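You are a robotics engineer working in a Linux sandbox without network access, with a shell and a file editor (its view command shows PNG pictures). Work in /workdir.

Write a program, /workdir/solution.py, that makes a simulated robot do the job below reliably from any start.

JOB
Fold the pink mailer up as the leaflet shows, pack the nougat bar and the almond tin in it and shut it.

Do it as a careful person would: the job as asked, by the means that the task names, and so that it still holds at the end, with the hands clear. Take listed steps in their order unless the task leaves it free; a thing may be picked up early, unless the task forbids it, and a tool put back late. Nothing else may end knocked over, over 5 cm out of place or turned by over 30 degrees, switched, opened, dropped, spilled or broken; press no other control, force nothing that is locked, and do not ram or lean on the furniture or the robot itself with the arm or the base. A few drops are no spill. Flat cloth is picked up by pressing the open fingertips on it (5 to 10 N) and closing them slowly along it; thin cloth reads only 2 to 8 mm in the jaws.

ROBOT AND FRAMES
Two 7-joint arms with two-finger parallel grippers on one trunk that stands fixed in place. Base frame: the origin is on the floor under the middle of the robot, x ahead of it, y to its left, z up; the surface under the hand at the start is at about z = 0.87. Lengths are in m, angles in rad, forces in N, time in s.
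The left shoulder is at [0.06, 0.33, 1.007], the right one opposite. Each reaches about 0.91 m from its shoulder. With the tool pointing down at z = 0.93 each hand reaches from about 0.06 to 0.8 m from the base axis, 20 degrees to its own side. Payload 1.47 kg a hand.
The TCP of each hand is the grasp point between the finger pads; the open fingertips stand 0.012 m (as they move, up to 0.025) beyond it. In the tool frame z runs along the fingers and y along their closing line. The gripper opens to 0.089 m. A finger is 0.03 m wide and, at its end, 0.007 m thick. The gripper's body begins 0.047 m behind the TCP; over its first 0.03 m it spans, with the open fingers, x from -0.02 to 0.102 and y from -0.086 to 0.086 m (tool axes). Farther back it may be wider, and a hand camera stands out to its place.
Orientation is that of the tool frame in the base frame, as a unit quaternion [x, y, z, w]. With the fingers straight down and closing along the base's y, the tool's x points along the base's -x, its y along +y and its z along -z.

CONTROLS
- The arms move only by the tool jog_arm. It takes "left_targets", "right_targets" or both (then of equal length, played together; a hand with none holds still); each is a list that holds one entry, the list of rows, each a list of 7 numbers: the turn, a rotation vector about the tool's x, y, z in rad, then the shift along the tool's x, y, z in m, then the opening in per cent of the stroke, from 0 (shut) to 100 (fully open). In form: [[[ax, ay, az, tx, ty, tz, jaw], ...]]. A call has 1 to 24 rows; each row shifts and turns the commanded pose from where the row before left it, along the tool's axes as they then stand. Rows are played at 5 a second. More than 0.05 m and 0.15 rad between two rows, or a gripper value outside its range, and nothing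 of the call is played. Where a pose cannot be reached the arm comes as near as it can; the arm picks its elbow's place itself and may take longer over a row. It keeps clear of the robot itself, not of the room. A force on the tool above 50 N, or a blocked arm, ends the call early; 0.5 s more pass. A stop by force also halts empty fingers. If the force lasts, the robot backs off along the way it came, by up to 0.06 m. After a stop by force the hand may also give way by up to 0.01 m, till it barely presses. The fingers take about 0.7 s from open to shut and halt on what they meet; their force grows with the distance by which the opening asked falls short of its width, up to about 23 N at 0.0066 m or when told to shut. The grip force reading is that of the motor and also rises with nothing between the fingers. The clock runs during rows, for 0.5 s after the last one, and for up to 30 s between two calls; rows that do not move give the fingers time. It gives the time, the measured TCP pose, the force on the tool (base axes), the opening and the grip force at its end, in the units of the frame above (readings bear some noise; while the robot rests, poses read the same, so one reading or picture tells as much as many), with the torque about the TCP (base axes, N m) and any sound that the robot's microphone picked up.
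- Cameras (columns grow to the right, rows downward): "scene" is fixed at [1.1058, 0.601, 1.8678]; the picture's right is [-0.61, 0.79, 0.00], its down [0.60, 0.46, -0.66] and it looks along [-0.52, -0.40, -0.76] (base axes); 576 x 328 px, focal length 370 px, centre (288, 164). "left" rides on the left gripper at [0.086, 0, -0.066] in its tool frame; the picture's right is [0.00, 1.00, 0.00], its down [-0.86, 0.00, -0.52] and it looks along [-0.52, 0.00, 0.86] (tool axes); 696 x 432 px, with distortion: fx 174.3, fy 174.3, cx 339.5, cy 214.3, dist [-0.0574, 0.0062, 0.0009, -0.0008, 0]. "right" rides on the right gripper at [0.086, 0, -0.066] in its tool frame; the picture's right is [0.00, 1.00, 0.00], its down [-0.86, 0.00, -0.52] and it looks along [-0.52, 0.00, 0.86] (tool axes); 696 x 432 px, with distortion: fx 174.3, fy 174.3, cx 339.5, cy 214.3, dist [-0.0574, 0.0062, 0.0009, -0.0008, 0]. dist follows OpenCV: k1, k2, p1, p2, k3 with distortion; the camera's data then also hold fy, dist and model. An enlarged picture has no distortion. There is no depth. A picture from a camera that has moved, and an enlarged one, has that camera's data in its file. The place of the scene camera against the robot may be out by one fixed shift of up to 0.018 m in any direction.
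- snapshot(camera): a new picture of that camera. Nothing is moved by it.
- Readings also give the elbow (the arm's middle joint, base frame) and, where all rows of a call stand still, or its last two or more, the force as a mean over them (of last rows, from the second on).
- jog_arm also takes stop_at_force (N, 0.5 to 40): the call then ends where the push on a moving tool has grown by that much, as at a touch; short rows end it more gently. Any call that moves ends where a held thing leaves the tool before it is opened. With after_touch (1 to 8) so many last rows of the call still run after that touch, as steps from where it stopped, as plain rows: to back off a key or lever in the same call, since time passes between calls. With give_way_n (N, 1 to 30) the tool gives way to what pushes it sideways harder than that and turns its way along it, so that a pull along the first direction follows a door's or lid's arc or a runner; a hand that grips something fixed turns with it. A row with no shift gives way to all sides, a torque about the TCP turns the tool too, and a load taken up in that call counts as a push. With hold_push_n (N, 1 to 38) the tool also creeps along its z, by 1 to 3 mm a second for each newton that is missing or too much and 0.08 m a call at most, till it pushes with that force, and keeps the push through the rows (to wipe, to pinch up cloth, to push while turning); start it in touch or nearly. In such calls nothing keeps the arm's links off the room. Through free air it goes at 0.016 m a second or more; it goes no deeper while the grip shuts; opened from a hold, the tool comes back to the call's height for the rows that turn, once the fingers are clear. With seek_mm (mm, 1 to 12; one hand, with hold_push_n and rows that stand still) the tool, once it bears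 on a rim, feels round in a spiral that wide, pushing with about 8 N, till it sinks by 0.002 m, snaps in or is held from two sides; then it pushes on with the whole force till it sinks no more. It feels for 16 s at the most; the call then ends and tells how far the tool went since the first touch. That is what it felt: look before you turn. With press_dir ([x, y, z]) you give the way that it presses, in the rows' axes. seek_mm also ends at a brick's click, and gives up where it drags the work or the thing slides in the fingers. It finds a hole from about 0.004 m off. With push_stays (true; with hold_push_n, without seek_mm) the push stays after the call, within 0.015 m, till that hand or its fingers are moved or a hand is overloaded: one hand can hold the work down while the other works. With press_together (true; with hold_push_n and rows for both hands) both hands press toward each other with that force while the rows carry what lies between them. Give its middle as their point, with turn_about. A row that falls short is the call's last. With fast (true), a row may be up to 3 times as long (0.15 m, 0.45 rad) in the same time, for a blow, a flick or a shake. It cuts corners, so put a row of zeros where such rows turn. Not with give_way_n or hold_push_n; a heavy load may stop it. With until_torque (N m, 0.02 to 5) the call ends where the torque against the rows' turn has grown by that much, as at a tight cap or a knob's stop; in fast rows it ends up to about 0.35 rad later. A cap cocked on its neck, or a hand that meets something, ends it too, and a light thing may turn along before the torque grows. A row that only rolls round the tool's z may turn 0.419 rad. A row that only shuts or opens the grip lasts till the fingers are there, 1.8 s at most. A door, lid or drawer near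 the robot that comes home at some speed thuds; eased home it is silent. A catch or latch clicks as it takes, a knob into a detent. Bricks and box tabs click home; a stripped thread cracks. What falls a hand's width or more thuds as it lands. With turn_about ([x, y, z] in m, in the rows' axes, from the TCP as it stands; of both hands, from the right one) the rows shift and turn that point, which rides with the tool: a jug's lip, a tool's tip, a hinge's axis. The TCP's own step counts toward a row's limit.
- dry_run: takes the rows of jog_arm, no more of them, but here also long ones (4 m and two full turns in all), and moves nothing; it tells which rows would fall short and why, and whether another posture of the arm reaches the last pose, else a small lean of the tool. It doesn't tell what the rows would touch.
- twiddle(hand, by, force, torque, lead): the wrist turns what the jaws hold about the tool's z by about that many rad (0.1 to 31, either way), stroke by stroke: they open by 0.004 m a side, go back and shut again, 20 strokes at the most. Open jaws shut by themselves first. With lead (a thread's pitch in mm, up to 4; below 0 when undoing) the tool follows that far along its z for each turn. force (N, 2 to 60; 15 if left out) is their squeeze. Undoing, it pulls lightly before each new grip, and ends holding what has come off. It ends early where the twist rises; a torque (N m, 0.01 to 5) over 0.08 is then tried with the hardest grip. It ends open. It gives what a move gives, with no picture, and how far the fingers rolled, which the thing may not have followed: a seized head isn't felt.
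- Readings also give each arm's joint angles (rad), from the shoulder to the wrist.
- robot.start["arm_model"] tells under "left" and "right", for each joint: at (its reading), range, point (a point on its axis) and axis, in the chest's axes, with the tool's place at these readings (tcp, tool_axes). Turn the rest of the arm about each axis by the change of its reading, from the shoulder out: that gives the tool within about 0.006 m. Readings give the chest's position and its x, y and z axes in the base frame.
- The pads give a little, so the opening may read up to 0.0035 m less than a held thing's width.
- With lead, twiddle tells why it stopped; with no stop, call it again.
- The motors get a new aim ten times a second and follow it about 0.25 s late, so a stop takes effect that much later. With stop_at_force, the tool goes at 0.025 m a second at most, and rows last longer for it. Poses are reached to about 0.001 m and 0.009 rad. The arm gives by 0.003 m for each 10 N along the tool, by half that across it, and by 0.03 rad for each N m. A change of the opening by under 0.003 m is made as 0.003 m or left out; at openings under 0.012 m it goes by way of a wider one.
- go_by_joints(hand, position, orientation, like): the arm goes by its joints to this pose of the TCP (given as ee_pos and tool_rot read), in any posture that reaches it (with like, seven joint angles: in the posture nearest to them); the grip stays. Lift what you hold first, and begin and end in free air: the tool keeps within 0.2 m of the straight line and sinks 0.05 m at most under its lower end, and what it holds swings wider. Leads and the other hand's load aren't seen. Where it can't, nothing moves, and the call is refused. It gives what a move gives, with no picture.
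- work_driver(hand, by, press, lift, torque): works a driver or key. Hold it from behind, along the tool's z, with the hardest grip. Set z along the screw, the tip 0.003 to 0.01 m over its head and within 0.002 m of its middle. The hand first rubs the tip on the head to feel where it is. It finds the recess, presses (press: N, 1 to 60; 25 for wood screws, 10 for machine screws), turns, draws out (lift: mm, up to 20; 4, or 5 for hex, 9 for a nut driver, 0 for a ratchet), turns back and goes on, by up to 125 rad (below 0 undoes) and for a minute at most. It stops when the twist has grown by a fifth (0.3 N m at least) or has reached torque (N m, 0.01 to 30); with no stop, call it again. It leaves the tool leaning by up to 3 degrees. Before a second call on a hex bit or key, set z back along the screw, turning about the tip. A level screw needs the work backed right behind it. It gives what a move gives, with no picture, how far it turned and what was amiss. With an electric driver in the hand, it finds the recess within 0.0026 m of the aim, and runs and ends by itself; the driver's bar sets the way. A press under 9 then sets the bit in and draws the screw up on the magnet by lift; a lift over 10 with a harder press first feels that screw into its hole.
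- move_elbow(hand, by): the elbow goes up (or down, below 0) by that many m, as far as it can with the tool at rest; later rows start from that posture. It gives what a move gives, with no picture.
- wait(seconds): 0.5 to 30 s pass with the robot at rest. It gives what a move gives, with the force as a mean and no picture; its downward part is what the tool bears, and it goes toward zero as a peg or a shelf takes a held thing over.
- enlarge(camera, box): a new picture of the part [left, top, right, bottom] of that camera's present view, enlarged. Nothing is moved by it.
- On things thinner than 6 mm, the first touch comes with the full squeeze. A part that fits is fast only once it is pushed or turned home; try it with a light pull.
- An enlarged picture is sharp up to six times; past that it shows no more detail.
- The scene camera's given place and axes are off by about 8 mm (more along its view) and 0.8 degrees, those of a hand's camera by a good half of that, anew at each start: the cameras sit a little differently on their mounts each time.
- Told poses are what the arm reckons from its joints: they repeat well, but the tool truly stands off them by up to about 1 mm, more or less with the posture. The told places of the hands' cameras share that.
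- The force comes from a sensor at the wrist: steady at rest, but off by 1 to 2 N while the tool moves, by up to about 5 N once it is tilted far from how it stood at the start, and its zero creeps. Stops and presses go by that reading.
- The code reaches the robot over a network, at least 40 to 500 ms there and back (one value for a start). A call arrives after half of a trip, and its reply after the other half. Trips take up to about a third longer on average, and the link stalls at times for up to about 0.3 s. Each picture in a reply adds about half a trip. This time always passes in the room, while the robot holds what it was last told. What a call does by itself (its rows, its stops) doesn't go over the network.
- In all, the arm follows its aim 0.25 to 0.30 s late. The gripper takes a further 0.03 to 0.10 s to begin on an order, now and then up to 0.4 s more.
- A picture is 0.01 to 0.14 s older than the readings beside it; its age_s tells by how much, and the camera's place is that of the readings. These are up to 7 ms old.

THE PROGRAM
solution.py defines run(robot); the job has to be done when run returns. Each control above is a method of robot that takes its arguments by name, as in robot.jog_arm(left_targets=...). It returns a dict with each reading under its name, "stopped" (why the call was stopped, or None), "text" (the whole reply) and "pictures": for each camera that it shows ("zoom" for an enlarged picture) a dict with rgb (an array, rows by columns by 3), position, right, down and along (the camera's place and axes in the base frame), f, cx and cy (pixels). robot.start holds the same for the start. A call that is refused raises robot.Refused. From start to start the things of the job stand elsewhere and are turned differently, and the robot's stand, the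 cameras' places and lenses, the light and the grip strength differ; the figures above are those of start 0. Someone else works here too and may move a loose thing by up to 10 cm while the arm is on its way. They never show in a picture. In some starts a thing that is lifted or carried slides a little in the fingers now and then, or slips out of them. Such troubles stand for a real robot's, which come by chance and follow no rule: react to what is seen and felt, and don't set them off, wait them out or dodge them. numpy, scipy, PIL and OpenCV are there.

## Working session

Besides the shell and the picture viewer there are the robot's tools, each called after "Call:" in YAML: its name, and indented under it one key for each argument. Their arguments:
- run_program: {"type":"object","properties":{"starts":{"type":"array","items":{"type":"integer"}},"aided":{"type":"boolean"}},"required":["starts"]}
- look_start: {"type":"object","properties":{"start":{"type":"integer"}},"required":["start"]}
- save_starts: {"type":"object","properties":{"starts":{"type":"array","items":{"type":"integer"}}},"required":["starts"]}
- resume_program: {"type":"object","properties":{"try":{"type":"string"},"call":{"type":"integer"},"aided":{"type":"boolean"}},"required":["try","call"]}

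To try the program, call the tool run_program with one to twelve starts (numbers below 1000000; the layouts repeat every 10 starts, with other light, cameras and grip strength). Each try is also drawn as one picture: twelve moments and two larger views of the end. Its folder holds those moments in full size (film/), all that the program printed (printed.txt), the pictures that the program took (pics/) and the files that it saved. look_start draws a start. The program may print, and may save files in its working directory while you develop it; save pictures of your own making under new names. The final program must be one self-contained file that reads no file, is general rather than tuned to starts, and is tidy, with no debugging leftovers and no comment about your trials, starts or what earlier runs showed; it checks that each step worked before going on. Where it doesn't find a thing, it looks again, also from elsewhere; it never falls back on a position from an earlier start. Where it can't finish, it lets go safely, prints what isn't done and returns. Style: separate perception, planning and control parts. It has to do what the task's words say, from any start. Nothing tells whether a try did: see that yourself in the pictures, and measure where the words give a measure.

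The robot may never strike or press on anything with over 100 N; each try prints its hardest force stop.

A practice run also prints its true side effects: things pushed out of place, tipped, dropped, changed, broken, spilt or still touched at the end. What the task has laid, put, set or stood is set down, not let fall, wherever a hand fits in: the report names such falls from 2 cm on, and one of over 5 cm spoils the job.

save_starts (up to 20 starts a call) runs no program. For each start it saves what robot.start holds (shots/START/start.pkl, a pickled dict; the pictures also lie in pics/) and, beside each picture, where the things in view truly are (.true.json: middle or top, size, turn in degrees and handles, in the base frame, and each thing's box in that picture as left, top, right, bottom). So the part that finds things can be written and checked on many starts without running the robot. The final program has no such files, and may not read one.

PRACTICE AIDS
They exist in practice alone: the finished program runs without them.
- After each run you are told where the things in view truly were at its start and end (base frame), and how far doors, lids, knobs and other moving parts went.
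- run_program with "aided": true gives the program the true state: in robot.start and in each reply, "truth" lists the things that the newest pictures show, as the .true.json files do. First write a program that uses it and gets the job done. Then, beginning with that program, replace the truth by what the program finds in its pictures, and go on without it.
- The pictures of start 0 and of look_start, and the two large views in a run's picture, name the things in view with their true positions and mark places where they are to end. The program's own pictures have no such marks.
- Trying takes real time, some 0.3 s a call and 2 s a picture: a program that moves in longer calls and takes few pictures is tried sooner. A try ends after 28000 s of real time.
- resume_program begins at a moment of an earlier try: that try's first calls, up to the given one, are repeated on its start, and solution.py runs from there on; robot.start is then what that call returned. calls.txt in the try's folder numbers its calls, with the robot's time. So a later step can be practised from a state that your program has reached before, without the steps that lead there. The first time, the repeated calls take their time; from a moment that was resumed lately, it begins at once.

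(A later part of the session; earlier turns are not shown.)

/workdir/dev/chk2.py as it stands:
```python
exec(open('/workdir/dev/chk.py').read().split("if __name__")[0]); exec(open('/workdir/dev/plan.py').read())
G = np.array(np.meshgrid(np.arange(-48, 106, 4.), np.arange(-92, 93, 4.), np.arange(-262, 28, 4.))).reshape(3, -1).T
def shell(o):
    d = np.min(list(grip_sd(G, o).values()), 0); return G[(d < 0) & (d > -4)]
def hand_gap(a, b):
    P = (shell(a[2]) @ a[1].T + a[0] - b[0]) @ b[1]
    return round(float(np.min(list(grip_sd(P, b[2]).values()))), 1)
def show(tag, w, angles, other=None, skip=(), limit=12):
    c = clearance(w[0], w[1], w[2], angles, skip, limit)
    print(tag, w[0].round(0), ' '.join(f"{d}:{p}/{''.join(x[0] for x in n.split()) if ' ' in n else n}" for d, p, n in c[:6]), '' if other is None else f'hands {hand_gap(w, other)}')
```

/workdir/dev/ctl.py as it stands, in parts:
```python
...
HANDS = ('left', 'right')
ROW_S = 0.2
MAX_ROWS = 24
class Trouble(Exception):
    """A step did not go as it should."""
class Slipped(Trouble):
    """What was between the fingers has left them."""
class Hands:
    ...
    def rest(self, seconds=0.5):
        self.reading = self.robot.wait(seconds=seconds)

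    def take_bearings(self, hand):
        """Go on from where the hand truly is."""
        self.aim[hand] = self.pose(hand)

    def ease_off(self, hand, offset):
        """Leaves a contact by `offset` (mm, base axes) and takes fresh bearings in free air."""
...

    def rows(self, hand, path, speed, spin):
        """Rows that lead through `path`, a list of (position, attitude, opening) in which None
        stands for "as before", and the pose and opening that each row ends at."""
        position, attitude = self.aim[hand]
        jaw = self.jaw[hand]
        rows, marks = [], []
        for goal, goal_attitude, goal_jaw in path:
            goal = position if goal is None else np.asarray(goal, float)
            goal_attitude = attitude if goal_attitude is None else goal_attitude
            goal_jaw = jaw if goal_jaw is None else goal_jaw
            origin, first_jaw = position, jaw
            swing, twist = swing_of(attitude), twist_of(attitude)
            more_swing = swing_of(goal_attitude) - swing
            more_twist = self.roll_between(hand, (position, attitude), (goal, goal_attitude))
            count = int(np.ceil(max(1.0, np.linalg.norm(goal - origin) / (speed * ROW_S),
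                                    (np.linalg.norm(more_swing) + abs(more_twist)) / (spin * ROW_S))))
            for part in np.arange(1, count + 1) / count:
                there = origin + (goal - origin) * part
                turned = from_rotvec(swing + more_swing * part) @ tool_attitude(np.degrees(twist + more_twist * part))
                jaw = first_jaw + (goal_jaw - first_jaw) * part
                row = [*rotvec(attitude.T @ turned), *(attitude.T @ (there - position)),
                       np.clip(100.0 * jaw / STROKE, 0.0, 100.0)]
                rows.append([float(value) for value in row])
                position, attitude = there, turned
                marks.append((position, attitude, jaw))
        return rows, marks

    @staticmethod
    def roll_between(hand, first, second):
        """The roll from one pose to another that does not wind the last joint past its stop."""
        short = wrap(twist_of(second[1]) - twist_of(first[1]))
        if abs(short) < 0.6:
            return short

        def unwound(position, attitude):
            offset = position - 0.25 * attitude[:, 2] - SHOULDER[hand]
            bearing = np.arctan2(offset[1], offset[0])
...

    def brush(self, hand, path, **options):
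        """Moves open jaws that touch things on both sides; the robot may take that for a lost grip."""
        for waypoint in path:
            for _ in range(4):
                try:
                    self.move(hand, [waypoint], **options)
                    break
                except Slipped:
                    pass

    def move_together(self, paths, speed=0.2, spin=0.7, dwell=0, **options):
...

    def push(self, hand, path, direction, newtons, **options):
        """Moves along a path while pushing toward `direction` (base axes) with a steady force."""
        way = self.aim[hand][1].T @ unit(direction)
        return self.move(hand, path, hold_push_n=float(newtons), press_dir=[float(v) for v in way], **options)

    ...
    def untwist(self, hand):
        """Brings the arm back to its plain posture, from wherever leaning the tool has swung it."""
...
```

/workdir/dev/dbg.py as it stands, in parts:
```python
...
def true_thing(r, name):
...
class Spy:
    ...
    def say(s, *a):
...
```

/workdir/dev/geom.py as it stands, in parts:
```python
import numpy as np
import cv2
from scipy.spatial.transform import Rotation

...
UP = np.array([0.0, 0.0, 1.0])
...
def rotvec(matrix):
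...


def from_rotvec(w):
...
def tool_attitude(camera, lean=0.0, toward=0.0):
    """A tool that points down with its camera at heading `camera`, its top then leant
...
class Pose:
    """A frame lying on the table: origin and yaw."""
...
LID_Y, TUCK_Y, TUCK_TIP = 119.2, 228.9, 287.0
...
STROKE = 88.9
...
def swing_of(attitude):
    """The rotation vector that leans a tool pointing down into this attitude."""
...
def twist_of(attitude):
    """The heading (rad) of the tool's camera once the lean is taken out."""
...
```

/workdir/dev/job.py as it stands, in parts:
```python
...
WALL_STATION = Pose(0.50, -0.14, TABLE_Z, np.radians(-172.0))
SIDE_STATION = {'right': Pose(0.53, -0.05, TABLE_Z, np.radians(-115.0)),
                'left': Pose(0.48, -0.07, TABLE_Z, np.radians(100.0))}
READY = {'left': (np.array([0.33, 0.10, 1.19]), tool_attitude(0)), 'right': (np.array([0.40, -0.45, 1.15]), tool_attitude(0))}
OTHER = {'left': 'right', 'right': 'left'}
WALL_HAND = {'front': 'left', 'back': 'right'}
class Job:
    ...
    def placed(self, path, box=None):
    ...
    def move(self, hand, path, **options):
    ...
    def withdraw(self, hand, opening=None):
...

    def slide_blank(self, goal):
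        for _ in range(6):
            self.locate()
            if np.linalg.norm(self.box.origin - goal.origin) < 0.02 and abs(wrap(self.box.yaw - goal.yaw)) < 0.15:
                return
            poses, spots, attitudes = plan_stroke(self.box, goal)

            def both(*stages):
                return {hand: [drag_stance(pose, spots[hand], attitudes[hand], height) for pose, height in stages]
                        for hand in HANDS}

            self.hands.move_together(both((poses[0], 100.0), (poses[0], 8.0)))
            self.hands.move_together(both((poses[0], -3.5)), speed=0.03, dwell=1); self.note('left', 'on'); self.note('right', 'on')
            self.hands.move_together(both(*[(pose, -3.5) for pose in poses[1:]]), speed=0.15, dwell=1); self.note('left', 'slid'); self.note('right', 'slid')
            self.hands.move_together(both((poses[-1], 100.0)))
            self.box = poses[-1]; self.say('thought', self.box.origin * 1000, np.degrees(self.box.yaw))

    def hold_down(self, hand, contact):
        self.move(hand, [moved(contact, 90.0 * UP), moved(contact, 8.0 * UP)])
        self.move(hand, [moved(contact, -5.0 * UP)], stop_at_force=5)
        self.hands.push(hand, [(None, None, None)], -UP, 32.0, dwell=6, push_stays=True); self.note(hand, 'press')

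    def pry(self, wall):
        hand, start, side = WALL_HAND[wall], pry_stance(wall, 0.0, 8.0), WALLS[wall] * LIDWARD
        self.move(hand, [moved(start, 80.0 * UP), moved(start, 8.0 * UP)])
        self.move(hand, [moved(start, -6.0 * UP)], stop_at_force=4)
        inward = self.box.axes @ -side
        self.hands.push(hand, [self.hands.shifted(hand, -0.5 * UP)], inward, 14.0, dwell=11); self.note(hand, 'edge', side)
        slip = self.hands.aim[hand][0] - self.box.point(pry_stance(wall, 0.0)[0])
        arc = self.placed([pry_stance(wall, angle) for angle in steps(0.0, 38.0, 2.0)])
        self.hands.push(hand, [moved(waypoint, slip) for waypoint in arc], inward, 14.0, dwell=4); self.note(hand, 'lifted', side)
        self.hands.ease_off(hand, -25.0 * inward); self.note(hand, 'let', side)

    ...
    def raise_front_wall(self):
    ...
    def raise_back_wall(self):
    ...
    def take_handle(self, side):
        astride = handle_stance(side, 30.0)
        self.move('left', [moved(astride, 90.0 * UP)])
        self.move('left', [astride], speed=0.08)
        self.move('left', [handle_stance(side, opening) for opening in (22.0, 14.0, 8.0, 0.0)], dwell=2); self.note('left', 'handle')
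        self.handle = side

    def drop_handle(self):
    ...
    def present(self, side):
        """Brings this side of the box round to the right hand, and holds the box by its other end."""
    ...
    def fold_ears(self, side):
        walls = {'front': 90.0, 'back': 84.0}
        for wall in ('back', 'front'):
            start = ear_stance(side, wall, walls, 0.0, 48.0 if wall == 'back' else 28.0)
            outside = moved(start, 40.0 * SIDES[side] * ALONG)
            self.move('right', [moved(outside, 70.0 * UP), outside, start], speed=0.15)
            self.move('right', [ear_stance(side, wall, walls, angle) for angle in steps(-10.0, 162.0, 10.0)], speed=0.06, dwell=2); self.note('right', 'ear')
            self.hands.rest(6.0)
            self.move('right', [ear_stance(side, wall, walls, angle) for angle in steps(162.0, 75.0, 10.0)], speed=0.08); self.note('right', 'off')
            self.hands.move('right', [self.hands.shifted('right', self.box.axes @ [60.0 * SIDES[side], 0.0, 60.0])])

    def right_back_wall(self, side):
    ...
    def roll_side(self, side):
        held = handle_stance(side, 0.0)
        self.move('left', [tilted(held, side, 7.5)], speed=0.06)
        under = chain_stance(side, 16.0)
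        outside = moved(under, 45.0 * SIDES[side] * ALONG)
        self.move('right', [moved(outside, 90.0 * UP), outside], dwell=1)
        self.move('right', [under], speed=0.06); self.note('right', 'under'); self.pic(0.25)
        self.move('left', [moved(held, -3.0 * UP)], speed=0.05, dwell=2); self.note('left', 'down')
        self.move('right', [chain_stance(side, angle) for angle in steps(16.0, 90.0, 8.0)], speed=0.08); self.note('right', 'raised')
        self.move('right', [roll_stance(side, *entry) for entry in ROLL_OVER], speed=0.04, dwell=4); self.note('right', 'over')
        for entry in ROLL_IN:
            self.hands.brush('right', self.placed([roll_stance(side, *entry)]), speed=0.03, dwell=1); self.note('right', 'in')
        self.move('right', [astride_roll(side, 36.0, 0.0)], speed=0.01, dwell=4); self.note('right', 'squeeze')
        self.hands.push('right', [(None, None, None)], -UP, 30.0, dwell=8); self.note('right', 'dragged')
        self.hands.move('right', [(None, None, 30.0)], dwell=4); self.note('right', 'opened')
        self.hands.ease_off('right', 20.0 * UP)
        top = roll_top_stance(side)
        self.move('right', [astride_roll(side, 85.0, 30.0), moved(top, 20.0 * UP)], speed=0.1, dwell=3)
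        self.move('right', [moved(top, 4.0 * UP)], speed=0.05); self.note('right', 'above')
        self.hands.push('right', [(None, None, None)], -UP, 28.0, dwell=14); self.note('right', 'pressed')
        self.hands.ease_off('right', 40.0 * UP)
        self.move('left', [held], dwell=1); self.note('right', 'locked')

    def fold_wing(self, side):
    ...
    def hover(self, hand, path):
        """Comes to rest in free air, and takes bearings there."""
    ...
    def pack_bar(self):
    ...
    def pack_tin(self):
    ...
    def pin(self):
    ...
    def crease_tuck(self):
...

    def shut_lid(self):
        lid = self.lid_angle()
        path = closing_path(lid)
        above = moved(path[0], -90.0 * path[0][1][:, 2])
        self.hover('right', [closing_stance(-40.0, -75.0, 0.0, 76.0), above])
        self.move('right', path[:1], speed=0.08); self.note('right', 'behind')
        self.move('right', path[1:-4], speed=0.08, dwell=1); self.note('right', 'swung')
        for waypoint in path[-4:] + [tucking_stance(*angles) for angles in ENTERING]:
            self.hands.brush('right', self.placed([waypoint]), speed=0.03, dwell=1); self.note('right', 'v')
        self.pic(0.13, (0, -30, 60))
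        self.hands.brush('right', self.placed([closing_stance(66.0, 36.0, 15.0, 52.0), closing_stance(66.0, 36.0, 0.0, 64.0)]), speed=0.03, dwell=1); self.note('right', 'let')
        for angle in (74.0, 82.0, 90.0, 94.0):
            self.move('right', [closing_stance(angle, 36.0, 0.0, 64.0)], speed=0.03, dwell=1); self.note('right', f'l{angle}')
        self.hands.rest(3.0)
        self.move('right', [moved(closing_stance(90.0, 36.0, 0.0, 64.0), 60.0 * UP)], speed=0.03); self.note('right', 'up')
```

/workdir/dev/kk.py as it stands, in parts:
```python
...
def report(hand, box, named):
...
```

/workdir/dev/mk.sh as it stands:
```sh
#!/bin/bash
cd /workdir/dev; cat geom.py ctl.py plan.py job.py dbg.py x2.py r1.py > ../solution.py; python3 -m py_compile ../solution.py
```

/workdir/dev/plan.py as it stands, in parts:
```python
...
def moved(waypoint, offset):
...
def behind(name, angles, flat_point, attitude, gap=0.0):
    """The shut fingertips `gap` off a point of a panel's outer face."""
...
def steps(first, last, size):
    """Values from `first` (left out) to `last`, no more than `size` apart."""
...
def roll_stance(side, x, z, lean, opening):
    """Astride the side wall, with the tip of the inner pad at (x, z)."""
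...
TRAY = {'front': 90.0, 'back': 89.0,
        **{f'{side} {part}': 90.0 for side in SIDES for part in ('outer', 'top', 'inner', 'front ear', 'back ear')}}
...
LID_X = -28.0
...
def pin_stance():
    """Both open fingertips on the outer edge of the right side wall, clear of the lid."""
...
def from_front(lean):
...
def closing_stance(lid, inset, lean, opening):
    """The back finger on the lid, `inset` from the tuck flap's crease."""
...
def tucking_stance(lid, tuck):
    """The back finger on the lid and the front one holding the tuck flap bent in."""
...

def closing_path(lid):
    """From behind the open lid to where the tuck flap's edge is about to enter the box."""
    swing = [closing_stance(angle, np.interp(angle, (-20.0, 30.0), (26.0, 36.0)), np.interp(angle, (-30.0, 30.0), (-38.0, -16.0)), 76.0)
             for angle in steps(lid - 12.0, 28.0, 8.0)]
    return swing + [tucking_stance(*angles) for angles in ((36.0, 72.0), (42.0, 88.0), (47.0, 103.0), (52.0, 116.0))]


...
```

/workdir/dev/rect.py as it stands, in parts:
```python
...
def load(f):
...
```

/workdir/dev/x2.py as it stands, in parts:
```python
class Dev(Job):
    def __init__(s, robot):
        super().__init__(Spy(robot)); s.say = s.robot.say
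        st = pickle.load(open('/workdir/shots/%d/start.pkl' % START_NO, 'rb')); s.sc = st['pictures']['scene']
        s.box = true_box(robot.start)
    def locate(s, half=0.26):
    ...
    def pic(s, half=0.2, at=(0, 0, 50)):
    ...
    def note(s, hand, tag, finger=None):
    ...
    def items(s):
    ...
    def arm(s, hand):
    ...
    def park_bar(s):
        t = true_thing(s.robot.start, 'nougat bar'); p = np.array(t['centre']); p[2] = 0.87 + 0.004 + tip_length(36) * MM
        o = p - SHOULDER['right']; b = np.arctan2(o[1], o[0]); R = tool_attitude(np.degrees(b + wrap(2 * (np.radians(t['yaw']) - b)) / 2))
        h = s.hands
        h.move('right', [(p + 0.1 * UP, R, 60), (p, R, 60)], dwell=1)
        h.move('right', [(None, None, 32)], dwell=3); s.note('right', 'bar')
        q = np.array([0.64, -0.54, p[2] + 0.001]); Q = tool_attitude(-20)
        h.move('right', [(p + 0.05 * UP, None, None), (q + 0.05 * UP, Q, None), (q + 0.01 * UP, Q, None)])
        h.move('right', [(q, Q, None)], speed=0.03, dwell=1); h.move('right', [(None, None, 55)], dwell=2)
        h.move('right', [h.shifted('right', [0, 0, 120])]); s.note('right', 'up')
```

View /tmp/v.png

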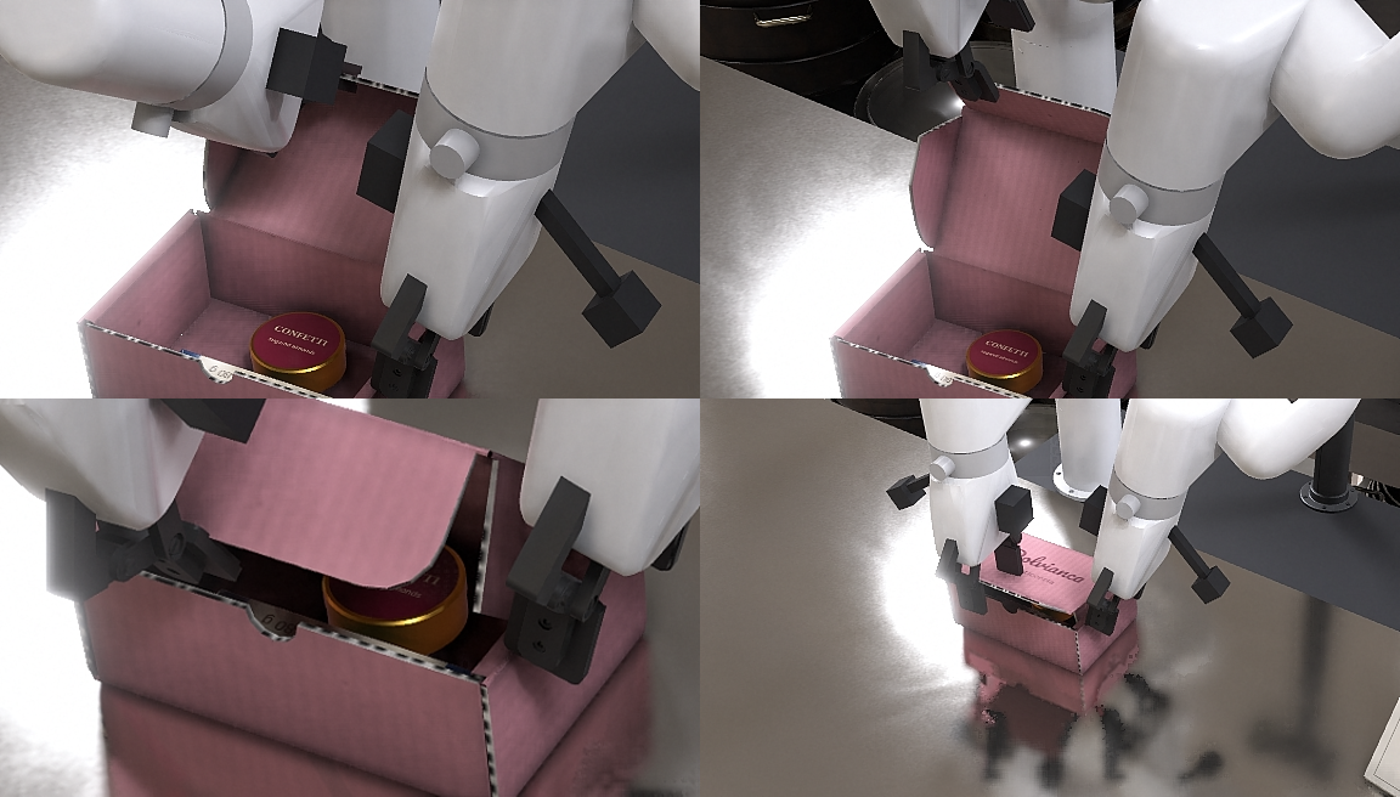

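```bash
cd /workdir/dev; python3 - <<'E'
s=open('plan.py').read()
i=s.index('def closing_path(lid):')
s=s[:i]+'''def swinging_stance(lid):
    """The shut fingertips behind the lid, near the tuck flap's crease."""
    return behind('lid', {**TRAY, 'lid': lid}, (LID_X, TUCK_Y - 26.0), from_front(np.interp(lid, (-50.0, -10.0), (-32.0, -42.0))))


def straddling_stance(lid):
    """The back finger on the lid and the front one well over the tuck flap."""
    return closing_stance(lid, np.interp(lid, (0.0, 45.0), (28.0, 36.0)), np.interp(lid, (10.0, 45.0), (-46.0, -18.0)), 86.0)


TUCKING = ((45.0, 66.0), (46.0, 78.0), (47.0, 90.0), (49.0, 103.0), (52.0, 116.0))
ENTERING = ((56.0, 117.0), (60.0, 116.0), (63.0, 115.0), (66.0, 112.0))
'''
open('plan.py','w').write(s)
s=open('job.py').read()
i=s.index('    def shut_lid(self):')
s=s[:i]+'''    def swing_lid(self):
        start = swinging_stance(-56.0)
        self.hover('right', [moved(swinging_stance(-33.0), 110.0 * UP), moved(start, 70.0 * UP)])
        self.move('right', [start], speed=0.1); self.note('right', 'behind')
        self.move('right', [swinging_stance(angle) for angle in steps(-56.0, 58.0, 8.0)], speed=0.08, dwell=1); self.note('right', 'swung')
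        self.hands.rest(6.0)
        self.move('right', [swinging_stance(angle) for angle in steps(58.0, 8.0, 8.0)], speed=0.08, dwell=1); self.note('right', 'back')

    def shut_lid(self):
        self.move('right', [straddling_stance(0.0)], speed=0.06, dwell=2); self.note('right', 'open')
        self.move('right', [straddling_stance(angle) for angle in steps(0.0, 45.0, 8.0)], speed=0.06, dwell=1); self.note('right', 'astride')
        for angles in TUCKING + ENTERING:
            self.hands.brush('right', self.placed([tucking_stance(*angles)]), speed=0.03, dwell=1); self.note('right', 'v')
        self.pic(0.13, (0, -30, 60))
        self.hands.brush('right', self.placed([closing_stance(66.0, 36.0, 15.0, 52.0), closing_stance(66.0, 36.0, 0.0, 64.0)]), speed=0.03, dwell=1); self.note('right', 'let')
        for angle in (74.0, 82.0, 88.0, 92.0, 96.0):
            self.hands.brush('right', self.placed([closing_stance(angle, 36.0, 0.0, 64.0)]), speed=0.03, dwell=1); self.note('right', f'l{angle}')
        self.hands.rest(3.0); self.pic(0.13, (0, -30, 60))
        self.hands.brush('right', self.placed([moved(closing_stance(90.0, 36.0, 0.0, 64.0), 60.0 * UP)]), speed=0.03); self.note('right', 'up')
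'''
open('job.py','w').write(s)
E
cat > t2.py <<'E'
exec(open('/workdir/dev/kk.py').read())
A={**TRAY,'lid':-35,'tuck':67,'right wing':88,'left wing':88}
box=Pose(.48,-.07,.87,np.radians(100)); P=pin_stance(); L=[]
def one(tag,w,lid,t):
    show(f'{tag} o={w[2]:.0f}',w,{**A,'lid':lid,'tuck':t},P,limit=10); L.append((tag,w))
one('hi',moved(swinging_stance(-33),110*UP),-33,67); one('hi2',moved(swinging_stance(-56),70*UP),-33,67); one('hi2',moved(swinging_stance(-56),30*UP),-42,67)
one('s-56',swinging_stance(-56),-42,67)
for a in (-33,-10,20,58): one(f's{a}',swinging_stance(a),a,67)
for l in (20,30):
    one('st0',straddling_stance(0),l,67)
for a in (22,35,45): one(f'st{a}',straddling_stance(a),a,58)
for l,t in TUCKING+ENTERING: one(f't{l:.0f}',tucking_stance(l,t),l,t)
report('right',box,L)
E
python3 t2.py
cat > r1.py <<'E'
START_NO = 5
def run(robot):
    e = Dev(robot); h = e.hands; h.jaw.update(left=60, right=50); e.box = SIDE_STATION['left']
    try:
        e.locate()
        e.swing_lid(); e.shut_lid(); e.withdraw('right'); h.ease_off('left', 60 * UP); e.withdraw('left'); h.rest(10); e.locate(0.15)
    except Trouble as t: e.say('TROUBLE', t); e.arm('left'); e.arm('right'); e.pic(0.4)
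E
./mk.sh; sed -n 270,277p ../runs/034_start5/calls.txt | cut -c1-150
```

```text
hi o=0 [-28. 131. 255.]  hands 138.3
hi2 o=0 [-28. 150. 186.]  hands 141.2
hi2 o=0 [-28. 150. 146.] -0.9:fing/lid -0.9:fing/tuck 6.1:pad/lid 6.1:pad/tuck hands 135.1
s-56 o=0 [-28. 150. 116.] 4.3:link/tuck hands 132.7
s-33 o=0 [-28. 131. 145.] 0.0:fing/lid 0.7:fing/tuck 6.7:pad/lid 7.7:pad/tuck hands 126.1
s-10 o=0 [-28.  99. 163.] 0.6:fing/lid 1.9:pad/lid 6.1:fing/tuck hands 113.8
s20 o=0 [-28.  51. 163.] 0.1:pad/lid 3.6:fing/lid hands 100.9
s58 o=0 [-28.   5. 130.] 0.1:pad/lid 6.8:fing/lid hands 79.0
st0 o=86 [-28.  40. 186.]  hands 102.5
st0 o=86 [-28.  40. 186.]  hands 102.5
st22 o=86 [-28.   4. 173.] 0.0:pad/lid 9.3:pad/tuck hands 89.3
st35 o=86 [-28. -16. 158.] 0.1:pad/lid 10.0:fing/lid hands 78.5
st45 o=86 [-28. -29. 144.] 0.5:pad/lid 9.9:fing/lid hands 75.0
t45 o=61 [-28. -17. 145.] 0.3:pad/tuck 0.5:pad/lid 10.0:fing/tuck hands 76.0
t46 o=57 [-28. -19. 142.] 0.3:pad/tuck 0.5:pad/lid hands 75.9
t47 o=52 [-28. -21. 139.] 0.3:pad/tuck 0.5:pad/lid 9.9:fing/lid 9.9:fing/tuck hands 75.6
t49 o=46 [-28. -23. 134.] 0.3:pad/tuck 0.5:pad/lid 9.7:fing/tuck 9.8:fing/lid hands 75.1
t52 o=40 [-28. -25. 128.] 0.3:pad/tuck 0.5:pad/lid 9.3:fing/tuck 9.4:fing/lid hands 76.8
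t56 o=39 [-28. -29. 122.] 0.3:pad/tuck 0.5:pad/lid 9.3:fing/tuck 9.4:fing/lid hands 79.1
t60 o=40 [-28. -33. 116.] 0.3:pad/tuck 0.5:pad/lid 9.3:fing/tuck 9.4:fing/lid hands 81.8
t63 o=40 [-28. -36. 111.] 0.3:pad/tuck 0.5:pad/lid 9.4:fing/tuck 9.5:fing/lid hands 82.5
t66 o=42 [-28. -39. 107.] 0.3:pad/tuck 0.5:pad/lid 8.8:pad/front 9.5:fing/tuck 9.6:fing/lid hands 83.6
[ 0.48 -0.07] 100 hi:135/33 hi2:137/29 hi2:139/25 s-56:142/23 s-33:142/25 s-10:146/26 s20:143/29 s58:149/31 st0:146/30 st0:146/30 st22:131/35 st35:120/39 st45:114/43 t45:113/44 t46:110/47 t47:108/50 t49:106/53 t52:105/57 t56:105/58 t60:105/60 t63:104/61 t66:104/61
270 615.7 s enlarge
271 617.6 s jog_arm
272 619.0 s jog_arm
273 620.4 s jog_arm
274 620.5 s enlarge
275 623.1 s jog_arm
276 624.9 s jog_arm
277 628.1 s jog_arm
```

```bash
cd /workdir/dev; sed -i 's/np.interp(lid, (-50.0, -10.0), (-32.0, -42.0))/np.interp(lid, (-30.0, 20.0), (-22.0, -42.0))/; s/(LID_X, TUCK_Y - 26.0), from_front/(LID_X, TUCK_Y - 22.0), from_front/' plan.py; python3 t2.py | sed -n '1,8p;$p'; ./mk.sh
```

```text
hi o=0 [-28. 129. 260.]  hands 139.9
hi2 o=0 [-28. 150. 190.]  hands 136.0
hi2 o=0 [-28. 150. 150.] -1.2:fing/lid -1.2:fing/tuck 5.8:pad/lid 5.8:pad/tuck 7.5:link/tuck hands 128.0
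s-56 o=0 [-28. 150. 120.] -5.8:link/tuck 2.6:body/tuck 6.5:link/lid hands 125.3
s-33 o=0 [-28. 129. 150.] -3.6:fing/lid -3.6:fing/tuck 3.4:pad/lid 3.4:pad/tuck 4.7:link/tuck hands 117.4
s-10 o=0 [-28.  98. 169.] 0.2:fing/lid 3.2:fing/tuck 4.0:pad/lid hands 114.2
s20 o=0 [-28.  50. 167.] 0.1:pad/lid 3.8:fing/lid 6.7:fing/tuck hands 100.9
s58 o=0 [-28.   2. 132.] 0.0:pad/lid 6.9:fing/lid hands 78.0
[ 0.48 -0.07] 100 hi:125/39 hi2:129/32 hi2:130/29 s-56:131/27 s-33:128/30 s-10:131/31 s20:143/29 s58:148/32 st0:146/30 st0:146/30 st22:131/35 st35:120/39 st45:114/43 t45:113/44 t46:110/47 t47:108/50 t49:106/53 t52:105/57 t56:105/58 t60:105/60 t63:104/61 t66:104/61
```

Call:
resume_program:
  try: "034_start5"
  call: 273
  aided: true

```text
start 5: the program ran to its end; ended at 674 s after 31 calls; force stops 0; side effects: none; picture: runs/035_start5/film.png
truly, at the start (base frame, m): pink mailer middle [0.554, 0.05, 0.871], turned 154.0 degrees; nougat bar middle [0.573, -0.273, 0.879], turned -9.0 degrees; pink mailer inside top [0.552, 0.047, 0.873], turned 154.0 degrees; almond tin middle [0.632, 0.357, 0.88], turned 90.0 degrees; mailer leaflet middle [0.422, 0.569, 1.003], turned 81.0 degrees; pink mailer right lid wing middle [0.387, -0.063, 0.871], turned to 0.0 degrees (shut 90.0, open 0.0); pink mailer lid middle [0.478, -0.107, 0.871], turned to 0.0 degrees (shut 90.0, open 0.0); pink mailer tuck flap middle [0.442, -0.181, 0.871], turned to 0.0 degrees (shut 90.0, open 0.0); pink mailer right back ear middle [0.417, 0.02, 0.871], turned to 0.0 degrees (shut 90.0, open 0.0); pink mailer back wall middle [0.515, -0.029, 0.871], turned to -0.0 degrees (shut 90.0, open 0.0); pink mailer left lid wing middle [0.568, -0.151, 0.871], turned to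 0.0 degrees (shut 90.0, open 0.0); pink mailer right outer wall middle [0.446, 0.103, 0.871], turned to 0.0 degrees (shut 90.0, open 0.0); pink mailer right wall top middle [0.415, 0.118, 0.871], turned to -0.0 degrees (shut 90.0, open 0.0); pink mailer right inner wall middle [0.384, 0.133, 0.871], turned to -0.0 degrees (shut 90.0, open 0.0); pink mailer left back ear middle [0.615, -0.076, 0.871], turned to 0.0 degrees (shut 90.0, open 0.0); pink mailer right front ear middle [0.493, 0.176, 0.871], turned to 0.0 degrees (shut 90.0, open 0.0)
truly, at the end (base frame, m): pink mailer middle [0.482, -0.07, 0.871], turned 99.0 degrees; pink mailer inside top [0.478, -0.071, 0.873], turned 99.0 degrees; pink mailer right wall top middle [0.469, 0.014, 0.934], turned to 92.9 degrees (shut 90.0, open 0.0); pink mailer right lid wing middle [0.47, 0.006, 0.909], turned to 89.0 degrees (shut 90.0, open 0.0); pink mailer right outer wall middle [0.469, 0.017, 0.903], turned to 89.6 degrees (shut 90.0, open 0.0); pink mailer right inner wall middle [0.47, 0.01, 0.903], turned to 86.4 degrees (shut 90.0, open 0.0); pink mailer lid middle [0.482, -0.071, 0.932], turned to 91.2 degrees (shut 90.0, open 0.0); pink mailer back wall middle [0.427, -0.079, 0.903], turned to 91.1 degrees (shut 90.0, open 0.0); pink mailer tuck flap middle [0.535, -0.062, 0.902], turned to 88.4 degrees (shut 90.0, open 0.0); pink mailer front wall middle [0.538, -0.062, 0.903], turned to 89.3 degrees (shut 90.0, open 0.0); pink mailer left lid wing middle [0.492, -0.146, 0.909], turned to 91.5 degrees (shut 90.0, open 0.0); pink mailer left wall top middle [0.495, -0.155, 0.934], turned to 92.8 degrees (shut 90.0, open 0.0); pink mailer left inner wall middle [0.494, -0.151, 0.903], turned to 86.5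 degrees (shut 90.0, open 0.0); pink mailer left front ear middle [0.526, -0.15, 0.902], turned to 89.5 degrees (shut 90.0, open 0.0); pink mailer left outer wall middle [0.495, -0.158, 0.903], turned to 89.6 degrees (shut 90.0, open 0.0)
truly, parts that move: pink mailer right lid wing turns from 90 (shut) to 0 (open) degrees: 0 at the start, 0 to 89.2 on the way, 89 at the end; pink mailer lid turns from 90 (shut) to 0 (open) degrees: 0 at the start, -62.2 to 91.3 on the way, 91.2 at the end; pink mailer tuck flap turns from 90 (shut) to 0 (open) degrees: 0 at the start, 0 to 119.6 on the way, 88.4 at the end; pink mailer right back ear turns from 90 (shut) to 0 (open) degrees: 0 at the start, 0 to 91.1 on the way, 89.5 at the end; pink mailer back wall turns from 90 (shut) to 0 (open) degrees: -0 at the start, -0 to 91.1 on the way, 91.1 at the end; pink mailer left lid wing turns from 90 (shut) to 0 (open) degrees: 0 at the start, 0 to 155.6 on the way, 91.5 at the end; pink mailer right outer wall turns from 90 (shut) to 0 (open) degrees: 0 at the start, 0 to 90.5 on the way, 89.6 at the end; pink mailer right wall top turns from 90 (shut) to 0 (open) degrees: -0 at the start, -0 to 92.9 on the way, 92.9 at the end
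```

```bash
cd /workdir; cat > dev/lg.sh <<'E'
#!/bin/bash
cd /workdir; d=$(ls -d runs/*|tail -${2:-1}|head -1); echo $d; cat $d/log.txt | cut -c1-200 | sed 's/box=[^ ]*//' | grep -v '   arm' | tail -${1:-200}
E
chmod +x dev/lg.sh; dev/lg.sh
```

```text
runs/035_start5
#1 look back=89 front=90 LT=93 LW=92 lid=-33 RBE=91 RFE=91 RI=86 RO=90 RT=93 RW=87 tuck=67  -0.07, 0.871],99,0 98.6
#3 behind  r p=[-28.  140.2  97. ] d=[ 0.1 -0.2 -0.5] F=[0.3 0.2 1. ] op=0.0 back=89 front=90 LT=93 LW=92 lid=-33 RBE=91 RFE=91 RI=86 RO=90 RT=93 RW=87 tuck=67 
#4 swung   r p=[-27.6 -14.3 114.4] d=[0.4 0.3 0.6] F=[-0.5  0.4  2.8] op=0.0 LI=86 LO=90 lid=54 RW=89 
#6 back    r p=[-27.8  52.8 151.6] d=[ 0.1 -0.1 -0.2] F=[-0.5  0.2  0.3] op=0.0 back=91 lid=26 RW=87
#7 open    r p=[-27.4  29.7 176.4] d=[ 0.6 -0.7 -0.2] F=[-0.2  0.1  0.3] op=85.6 
#8 astride r p=[-27.6 -33.2 130.8] d=[ 0.4  0.3 -0.5] F=[-0.6  1.4  1.1] op=86.0 LFE=90 lid=41 RW=89
#9 v       r p=[-27.7 -22.5 124.9] d=[ 0.3 -0.3 -0.4] F=[-0.2 -0.3  1.2] op=61.6 tuck=71
#10 v       r p=[-27.8 -21.6 120.4] d=[0.3 0.2 0. ] F=[-0.9 -0.5  1.5] op=56.8 lid=43 tuck=82
#11 v       r p=[-27.8 -21.1 115.8] d=[ 0.1 -0.6 -0.3] F=[-0.4 -0.8  2.2] op=52.0 lid=46 tuck=92
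#12 v       r p=[-27.8 -19.6 110.7] d=[ 0.2 -0.3 -0.2] F=[-0.8 -1.5  2.6] op=46.4 lid=48 tuck=105
#13 v       r p=[-27.2 -18.4 105.2] d=[ 0.7 -0.5 -0.2] F=[-0.2 -2.1  2.3] op=40.8 lid=50 tuck=118
#14 v       r p=[-27.5 -20.7 100.4] d=[ 0.4 -0.6  0.3] F=[-0.5 -1.4  3.2] op=40.4 lid=52
#15 v       r p=[-27.3 -22.3  93.8] d=[ 0.6  0.4 -0.8] F=[0.3 1.8 1.9] op=40.4 lid=56 tuck=120
#16 v       r p=[-27.5 -24.8  90.9] d=[ 0.4 -0.2  0.7] F=[ 0.3 -1.3  3.2] op=40.4 lid=59 tuck=118
#17 v       r p=[-27.9 -26.8  86.1] d=[ 0.  -0.1  0. ] F=[-0.5 -1.5  3. ] op=42.0 lid=63 tuck=116
#18 pic 
#20 let     r p=[-27.6 -40.2  96.6] d=[0.4 0.3 0.1] F=[0.9 1.1 2.7] op=64.4 lid=62 tuck=106
#21 l74.0   r p=[-28.1 -44.2  87.3] d=[-0.1  0.2  0.4] F=[-1.1  1.6  2.5] op=64.4 lid=71 tuck=103
#22 l82.0   r p=[-27.3 -46.8  77.3] d=[0.6 0.1 0.4] F=[-0.1 -0.1  3.2] op=64.0 lid=79 tuck=99
#23 l88.0   r p=[-27.2 -48.   69.7] d=[ 0.7 -0.2  0.4] F=[0.5 0.  3.9] op=64.4 front=89 lid=86 tuck=94
#24 l92.0   r p=[-27.5 -47.8  63.9] d=[ 0.5  0.3 -0.2] F=[ 1.  -0.2  2.6] op=64.0 lid=91 tuck=89
#25 l96.0   r p=[-28.  -47.3  62.5] d=[-0.1  0.5  3.3] F=[0.5 1.9 9.4] op=65.2 tuck=88
#27 pic 
#28 up      r p=[-28.3 -48.2 125.5] d=[-0.3 -0.2 -1.1] F=[-0.1  0.1  0.4] op=64.0 
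TROUBLE stopped in row 4 (left hand): the held thing left the tool; the commanded pose is now the measured one
#31 pic RBE=90 RFE=90
```

```bash
cd /workdir
ls runs/035_start5/pics | tail -4; ls runs/035_start5
```

```text
355_zoom.json
355_zoom.png
359_zoom.json
359_zoom.png
calls.txt
film
film.png
log.txt
pics
printed.txt
solution.py
```

View /workdir/runs/035_start5/film.png

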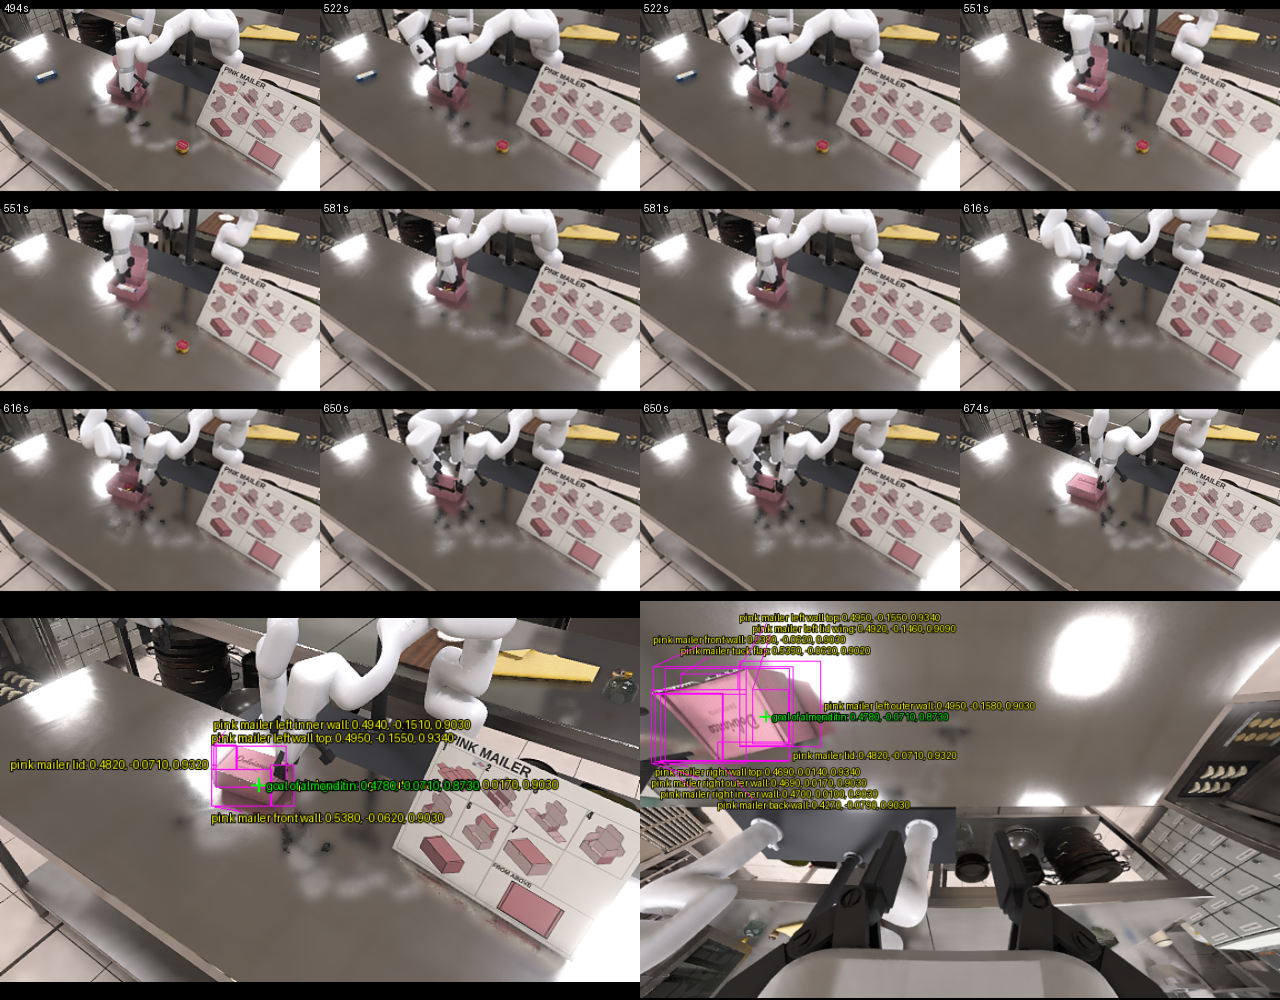

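```bash
cd /workdir/dev; python3 - <<'E'
s=open('ctl.py').read()
i=s.index('    def rows(self, hand, path, speed, spin):'); j=s.index('    @staticmethod\n    def roll_between')
s=s[:i]+'''    def spaced(self, hand, path, speed, spin):
        """One waypoint for each row along `path`, a list of (position, attitude, opening) in
        which None stands for "as before"."""
        marks = [(*self.aim[hand], self.jaw[hand])]
        for waypoint in path:
            position, attitude, jaw = marks[-1]
            goal, goal_attitude, goal_jaw = (old if new is None else new for old, new in zip(marks[-1], waypoint))
            swing, twist = swing_of(attitude), twist_of(attitude)
            more_swing = swing_of(goal_attitude) - swing
            more_twist = self.roll_between(hand, (position, attitude), (goal, goal_attitude))
            count = int(np.ceil(max(1.0, np.linalg.norm(goal - position) / (speed * ROW_S),
                                    (np.linalg.norm(more_swing) + abs(more_twist)) / (spin * ROW_S)) - 1e-6))
            for part in np.arange(1, count + 1) / count:
                turned = from_rotvec(swing + more_swing * part) @ tool_attitude(np.degrees(twist + more_twist * part))
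                marks.append((position + (goal - position) * part, turned, jaw + (goal_jaw - jaw) * part))
        return marks[1:]

    def rows(self, hand, marks):
        rows = []
        for (position, attitude, *_), (goal, goal_attitude, jaw) in zip([self.aim[hand]] + marks, marks):
            row = *rotvec(attitude.T @ goal_attitude), *(attitude.T @ (goal - position)), np.clip(100.0 * jaw / STROKE, 0.0, 100.0)
            rows.append([float(value) if abs(value) > 1e-9 else 0.0 for value in row])
        return rows

'''+s[j:]
i=s.index('    def brush(self'); j=s.index('    def push(self')
s=s[:i]+'''    def move_together(self, paths, speed=0.2, spin=0.7, dwell=0, carrying=False, **options):
        """Fingers that touch card on both sides count for the robot as holding it, so its
        report of a lost grip is heeded only while `carrying`."""
        restarts = 0
        paths = {hand: list(path) + [(None, None, None)] * dwell for hand, path in paths.items()}
        while any(paths.values()):
            paths = {hand: self.spaced(hand, path or [(None, None, None)], speed, spin) for hand, path in paths.items()}
            length = max(map(len, paths.values()))
            paths = {hand: marks + marks[-1:] * (length - len(marks)) for hand, marks in paths.items()}
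            played = length // -(-length // MAX_ROWS)
            stopped = self.play({hand: marks[:played] for hand, marks in paths.items()}, options)
            if stopped and 'changed by as much' in stopped:
                return True
            if stopped and 'left the tool' not in stopped:
                raise Trouble(stopped)
            if stopped:
                restarts += 1
                if carrying or restarts > 6:
                    raise Slipped(stopped)
                row = re.search(r'row (\\d+)', stopped)
                played = int(row.group(1)) - 1 if row else played - 1
            paths = {hand: marks[played:] for hand, marks in paths.items()}
        return False

    def play(self, paths, options):
        """One call to the arms; gives the reason why it was stopped, or None."""
        targets = {hand + '_targets': [self.rows(hand, marks)] for hand, marks in paths.items()}
        self.reading = self.robot.jog_arm(**targets, **options)
        stopped, text = self.reading['stopped'], self.reading['text']
        self.clicks += sum(line.count('click') for line in text.splitlines() if line.startswith('heard'))
        if 'out of reach' in text:
            stopped = 'a pose was out of reach'
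        for hand, marks in paths.items():
            self.aim[hand], self.jaw[hand] = marks[-1][:2], marks[-1][2]
            if stopped or 'hold_push_n' in options:
                self.take_bearings(hand)
        return stopped

'''+s[j:]
open('ctl.py','w').write(s)
s=open('geom.py').read()
s=s.replace('import numpy as np\nimport cv2\n','import re\n\nimport cv2\nimport numpy as np\n'); open('geom.py','w').write(s)
s=open('job.py').read()
import re
s=s.replace("self.hands.brush('right', self.placed([roll_stance(side, *entry)]), speed","self.move('right', [roll_stance(side, *entry)], speed")
s=re.sub(r"self\.hands\.brush\('right', self\.placed\((\[.*\])\), speed", r"self.move('right', \1, speed", s)
# hover before precise approaches
s=s.replace("self.move(hand, [moved(contact, 90.0 * UP), moved(contact, 8.0 * UP)])\n","self.hover(hand, [moved(contact, 90.0 * UP), moved(contact, 30.0 * UP)])\n        self.move(hand, [moved(contact, 8.0 * UP)], speed=0.1)\n")
s=s.replace("self.move(hand, [moved(start, 80.0 * UP), moved(start, 8.0 * UP)])\n","self.hover(hand, [moved(start, 80.0 * UP), moved(start, 30.0 * UP)])\n        self.move(hand, [moved(start, 8.0 * UP)], speed=0.1)\n")
s=s.replace("self.move('left', [moved(astride, 90.0 * UP)])\n        self.move('left', [astride], speed=0.08)","self.hover('left', [moved(astride, 90.0 * UP)])\n        self.move('left', [astride], speed=0.08)")
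s=s.replace("self.move('right', [moved(outside, 70.0 * UP), outside, start], speed=0.15)","self.hover('right', [moved(outside, 70.0 * UP), outside])\n            self.move('right', [start], speed=0.15)")
s=s.replace("self.move('right', [moved(outside, 90.0 * UP), outside], dwell=1)","self.hover('right', [moved(outside, 90.0 * UP), outside])")
s+='''
    def work(self):
        self.withdraw('left'); self.withdraw('right'); self.park_bar(); self.withdraw('right')
        self.slide_blank(WALL_STATION)
        self.say('== front'); self.raise_front_wall(); self.withdraw('left'); self.withdraw('right'); self.locate()
        self.say('== back'); self.raise_back_wall(); self.withdraw('left'); self.withdraw('right'); self.locate()
        self.say('== ears r'); self.present('right'); self.locate(); self.fold_ears('right'); self.withdraw('right')
        self.say('== ears l'); self.present('left'); self.locate(); self.fold_ears('left'); self.right_back_wall('left')
        self.say('== roll l'); self.roll_side('left'); self.withdraw('right')
        self.say('== roll r'); self.present('right'); self.locate(); self.roll_side('right'); self.withdraw('right')
        self.say('== wing r'); self.fold_wing('right'); self.withdraw('right')
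        self.say('== wing l'); self.present('left'); self.locate(); self.fold_wing('left'); self.withdraw('right')
        self.drop_handle(); self.withdraw('left'); self.locate()
        self.say('== pack'); self.pack_bar(); self.withdraw('right'); self.locate(); self.pack_tin(); self.withdraw('left'); self.locate(); self.items()
        self.say('== shut'); self.pin(); self.crease_tuck(); self.swing_lid(); self.shut_lid(); self.withdraw('right')
        self.hands.ease_off('left', 60.0 * UP); self.withdraw('left'); self.hands.rest(10.0); self.locate(0.15)
'''
open('job.py','w').write(s)
s=open('x2.py').read()
s=s.replace("st = pickle.load(open('/workdir/shots/%d/start.pkl' % START_NO, 'rb')); s.sc = st['pictures']['scene']","s.sc = robot.start.get('pictures', {}).get('scene') or robot.snapshot(camera='scene')['pictures']['scene']")
s=s.replace("t = true_thing(s.robot.start, 'nougat bar')","t = true_thing(s.robot.snapshot(camera='scene'), 'nougat bar')")
open('x2.py','w').write(s)
E
cat > r1.py <<'E'
START_NO = 0
def run(robot):
    e = Dev(robot); h = e.hands
    try: e.work()
    except Trouble as t: e.say('TROUBLE', t); e.arm('left'); e.arm('right'); e.pic(0.4)
E
grep -n brush job.py; ./mk.sh; cd ..; python3 - <<'E'
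import pickle, json, glob, numpy as np
np.set_printoptions(precision=3,suppress=True,linewidth=200)
for k in range(10):
    s=pickle.load(open(f'shots/{k}/start.pkl','rb')); T={}
    for f in glob.glob(f'shots/{k}/pics/*.true.json'):
        d=json.load(open(f)); d=d if isinstance(d,list) else d.get('things',d)
        for t in d: T[t['name']]=t
    g=lambda n:(T[n]['centre'],T[n]['yaw']) if n in T else None
    print(k,s['left_ee_pos'],s['right_ee_pos'],np.round(s['pictures']['scene']['position'],2),g('pink mailer'),g('nougat bar'),g('almond tin'),g('mailer leaflet'))
print(T['mailer leaflet'])
E
```

```text
0 [0.3222, 0.6332, 1.194] [0.4727, -0.6398, 1.1666] [1.11 0.6  1.87] ([0.603, 0.062, 0.871], 165.0) ([0.662, -0.239, 0.879], 75.0) ([0.64, 0.388, 0.88], 77.0) ([0.446, 0.559, 1.003], 84.0)
1 [0.3249, 0.6306, 1.138] [0.3812, -0.0905, 1.1853] [ 1.1  -0.34  1.59] ([0.524, 0.031, 0.871], 9.0) ([0.583, -0.24, 0.879], 17.0) ([0.583, 0.416, 0.88], 118.0) ([0.418, 0.545, 1.003], 94.0)
2 [0.3834, 0.5665, 1.1469] [0.3192, -0.6354, 1.1511] [1.02 0.5  1.92] ([0.581, -0.102, 0.871], -49.0) ([0.625, -0.327, 0.879], -94.0) ([0.66, 0.272, 0.88], 107.0) ([0.483, 0.416, 1.003], 91.0)
3 [0.3663, 0.1369, 1.2048] [0.3335, -0.206, 1.1978] [0.92 0.81 1.64] ([0.621, -0.038, 0.871], 68.0) ([0.64, -0.449, 0.879], 168.0) ([0.658, 0.26, 0.88], 90.0) ([0.455, 0.443, 1.003], 87.0)
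4 [0.2816, 0.6635, 1.2091] [0.391, -0.0255, 1.1895] [ 1.01 -0.11  1.83] ([0.517, 0.129, 0.871], 162.0) ([0.671, -0.126, 0.879], 48.0) ([0.689, 0.443, 0.88], 57.0) ([0.439, 0.618, 1.003], 88.0)
5 [0.3305, 0.6257, 1.136] [0.3786, -0.1003, 1.1706] [1.19 0.6  1.71] ([0.554, 0.05, 0.871], 154.0) ([0.573, -0.273, 0.879], -9.0) ([0.632, 0.357, 0.88], 90.0) ([0.422, 0.569, 1.003], 81.0)
6 [0.3578, 0.16, 1.1505] [0.327, -0.3303, 1.1502] [ 1.22 -0.52  2.01] ([0.578, -0.003, 0.871], 42.0) ([0.605, -0.338, 0.879], 13.0) ([0.597, 0.3, 0.88], 79.0) ([0.436, 0.475, 1.003], 88.0)
7 [0.4206, 0.6994, 1.113] [0.4537, -0.6639, 1.0833] [1.19 0.78 1.64] ([0.576, 0.013, 0.871], -4.0) ([0.618, -0.272, 0.879], -21.0) ([0.587, 0.368, 0.88], 84.0) ([0.412, 0.534, 1.003], 92.0)
8 [0.3704, 0.1265, 1.208] [0.3374, -0.6192, 1.1796] [1.05 0.61 1.93] ([0.637, -0.024, 0.871], 55.0) ([0.709, -0.371, 0.879], -71.0) ([0.688, 0.252, 0.88], 126.0) None
9 [0.3064, 0.6454, 1.1703] [0.3928, -0.5539, 1.1285] [1.06 1.07 2.02] ([0.571, 0.084, 0.871], 49.0) ([0.597, -0.204, 0.879], 16.0) ([0.635, 0.418, 0.88], 90.0) ([0.43, 0.594, 1.003], 93.0)
{'name': 'mailer leaflet', 'centre': [0.43, 0.594, 1.003], 'size': [0.42, 0.193, 0.265], 'yaw': 93.0, 'tilt': 0, 'foot_top_z': [0.87, 1.135], 'box': [89, 169, 501, 304]}
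```

```bash
cd /workdir/dev; python3 - <<'E'
s=open('job.py').read()
s=s.replace("""    def slide_blank(self, goal):""","""    def get_ready(self):
        \"\"\"The left hand may stand over the leaflet, so it comes to its place high up.\"\"\"
        for hand in HANDS:
            position, _ = self.hands.aim[hand]
            goal, attitude = READY[hand]
            high = max(position[2], OVER_LEAFLET)
            self.hands.move(hand, [(np.array([*position[:2], high]), None, None), (np.array([*goal[:2], high]), attitude, None), (goal, None, None)])
            self.hands.untwist(hand)

    def slide_blank(self, goal):""")
s=s.replace("OTHER = {","OVER_LEAFLET = 1.21\nOTHER = {")
s=s.replace("self.withdraw('left'); self.withdraw('right'); self.park_bar()","self.get_ready(); self.park_bar()")
open('job.py','w').write(s)
E
./mk.sh
```

```text
(no output)
```

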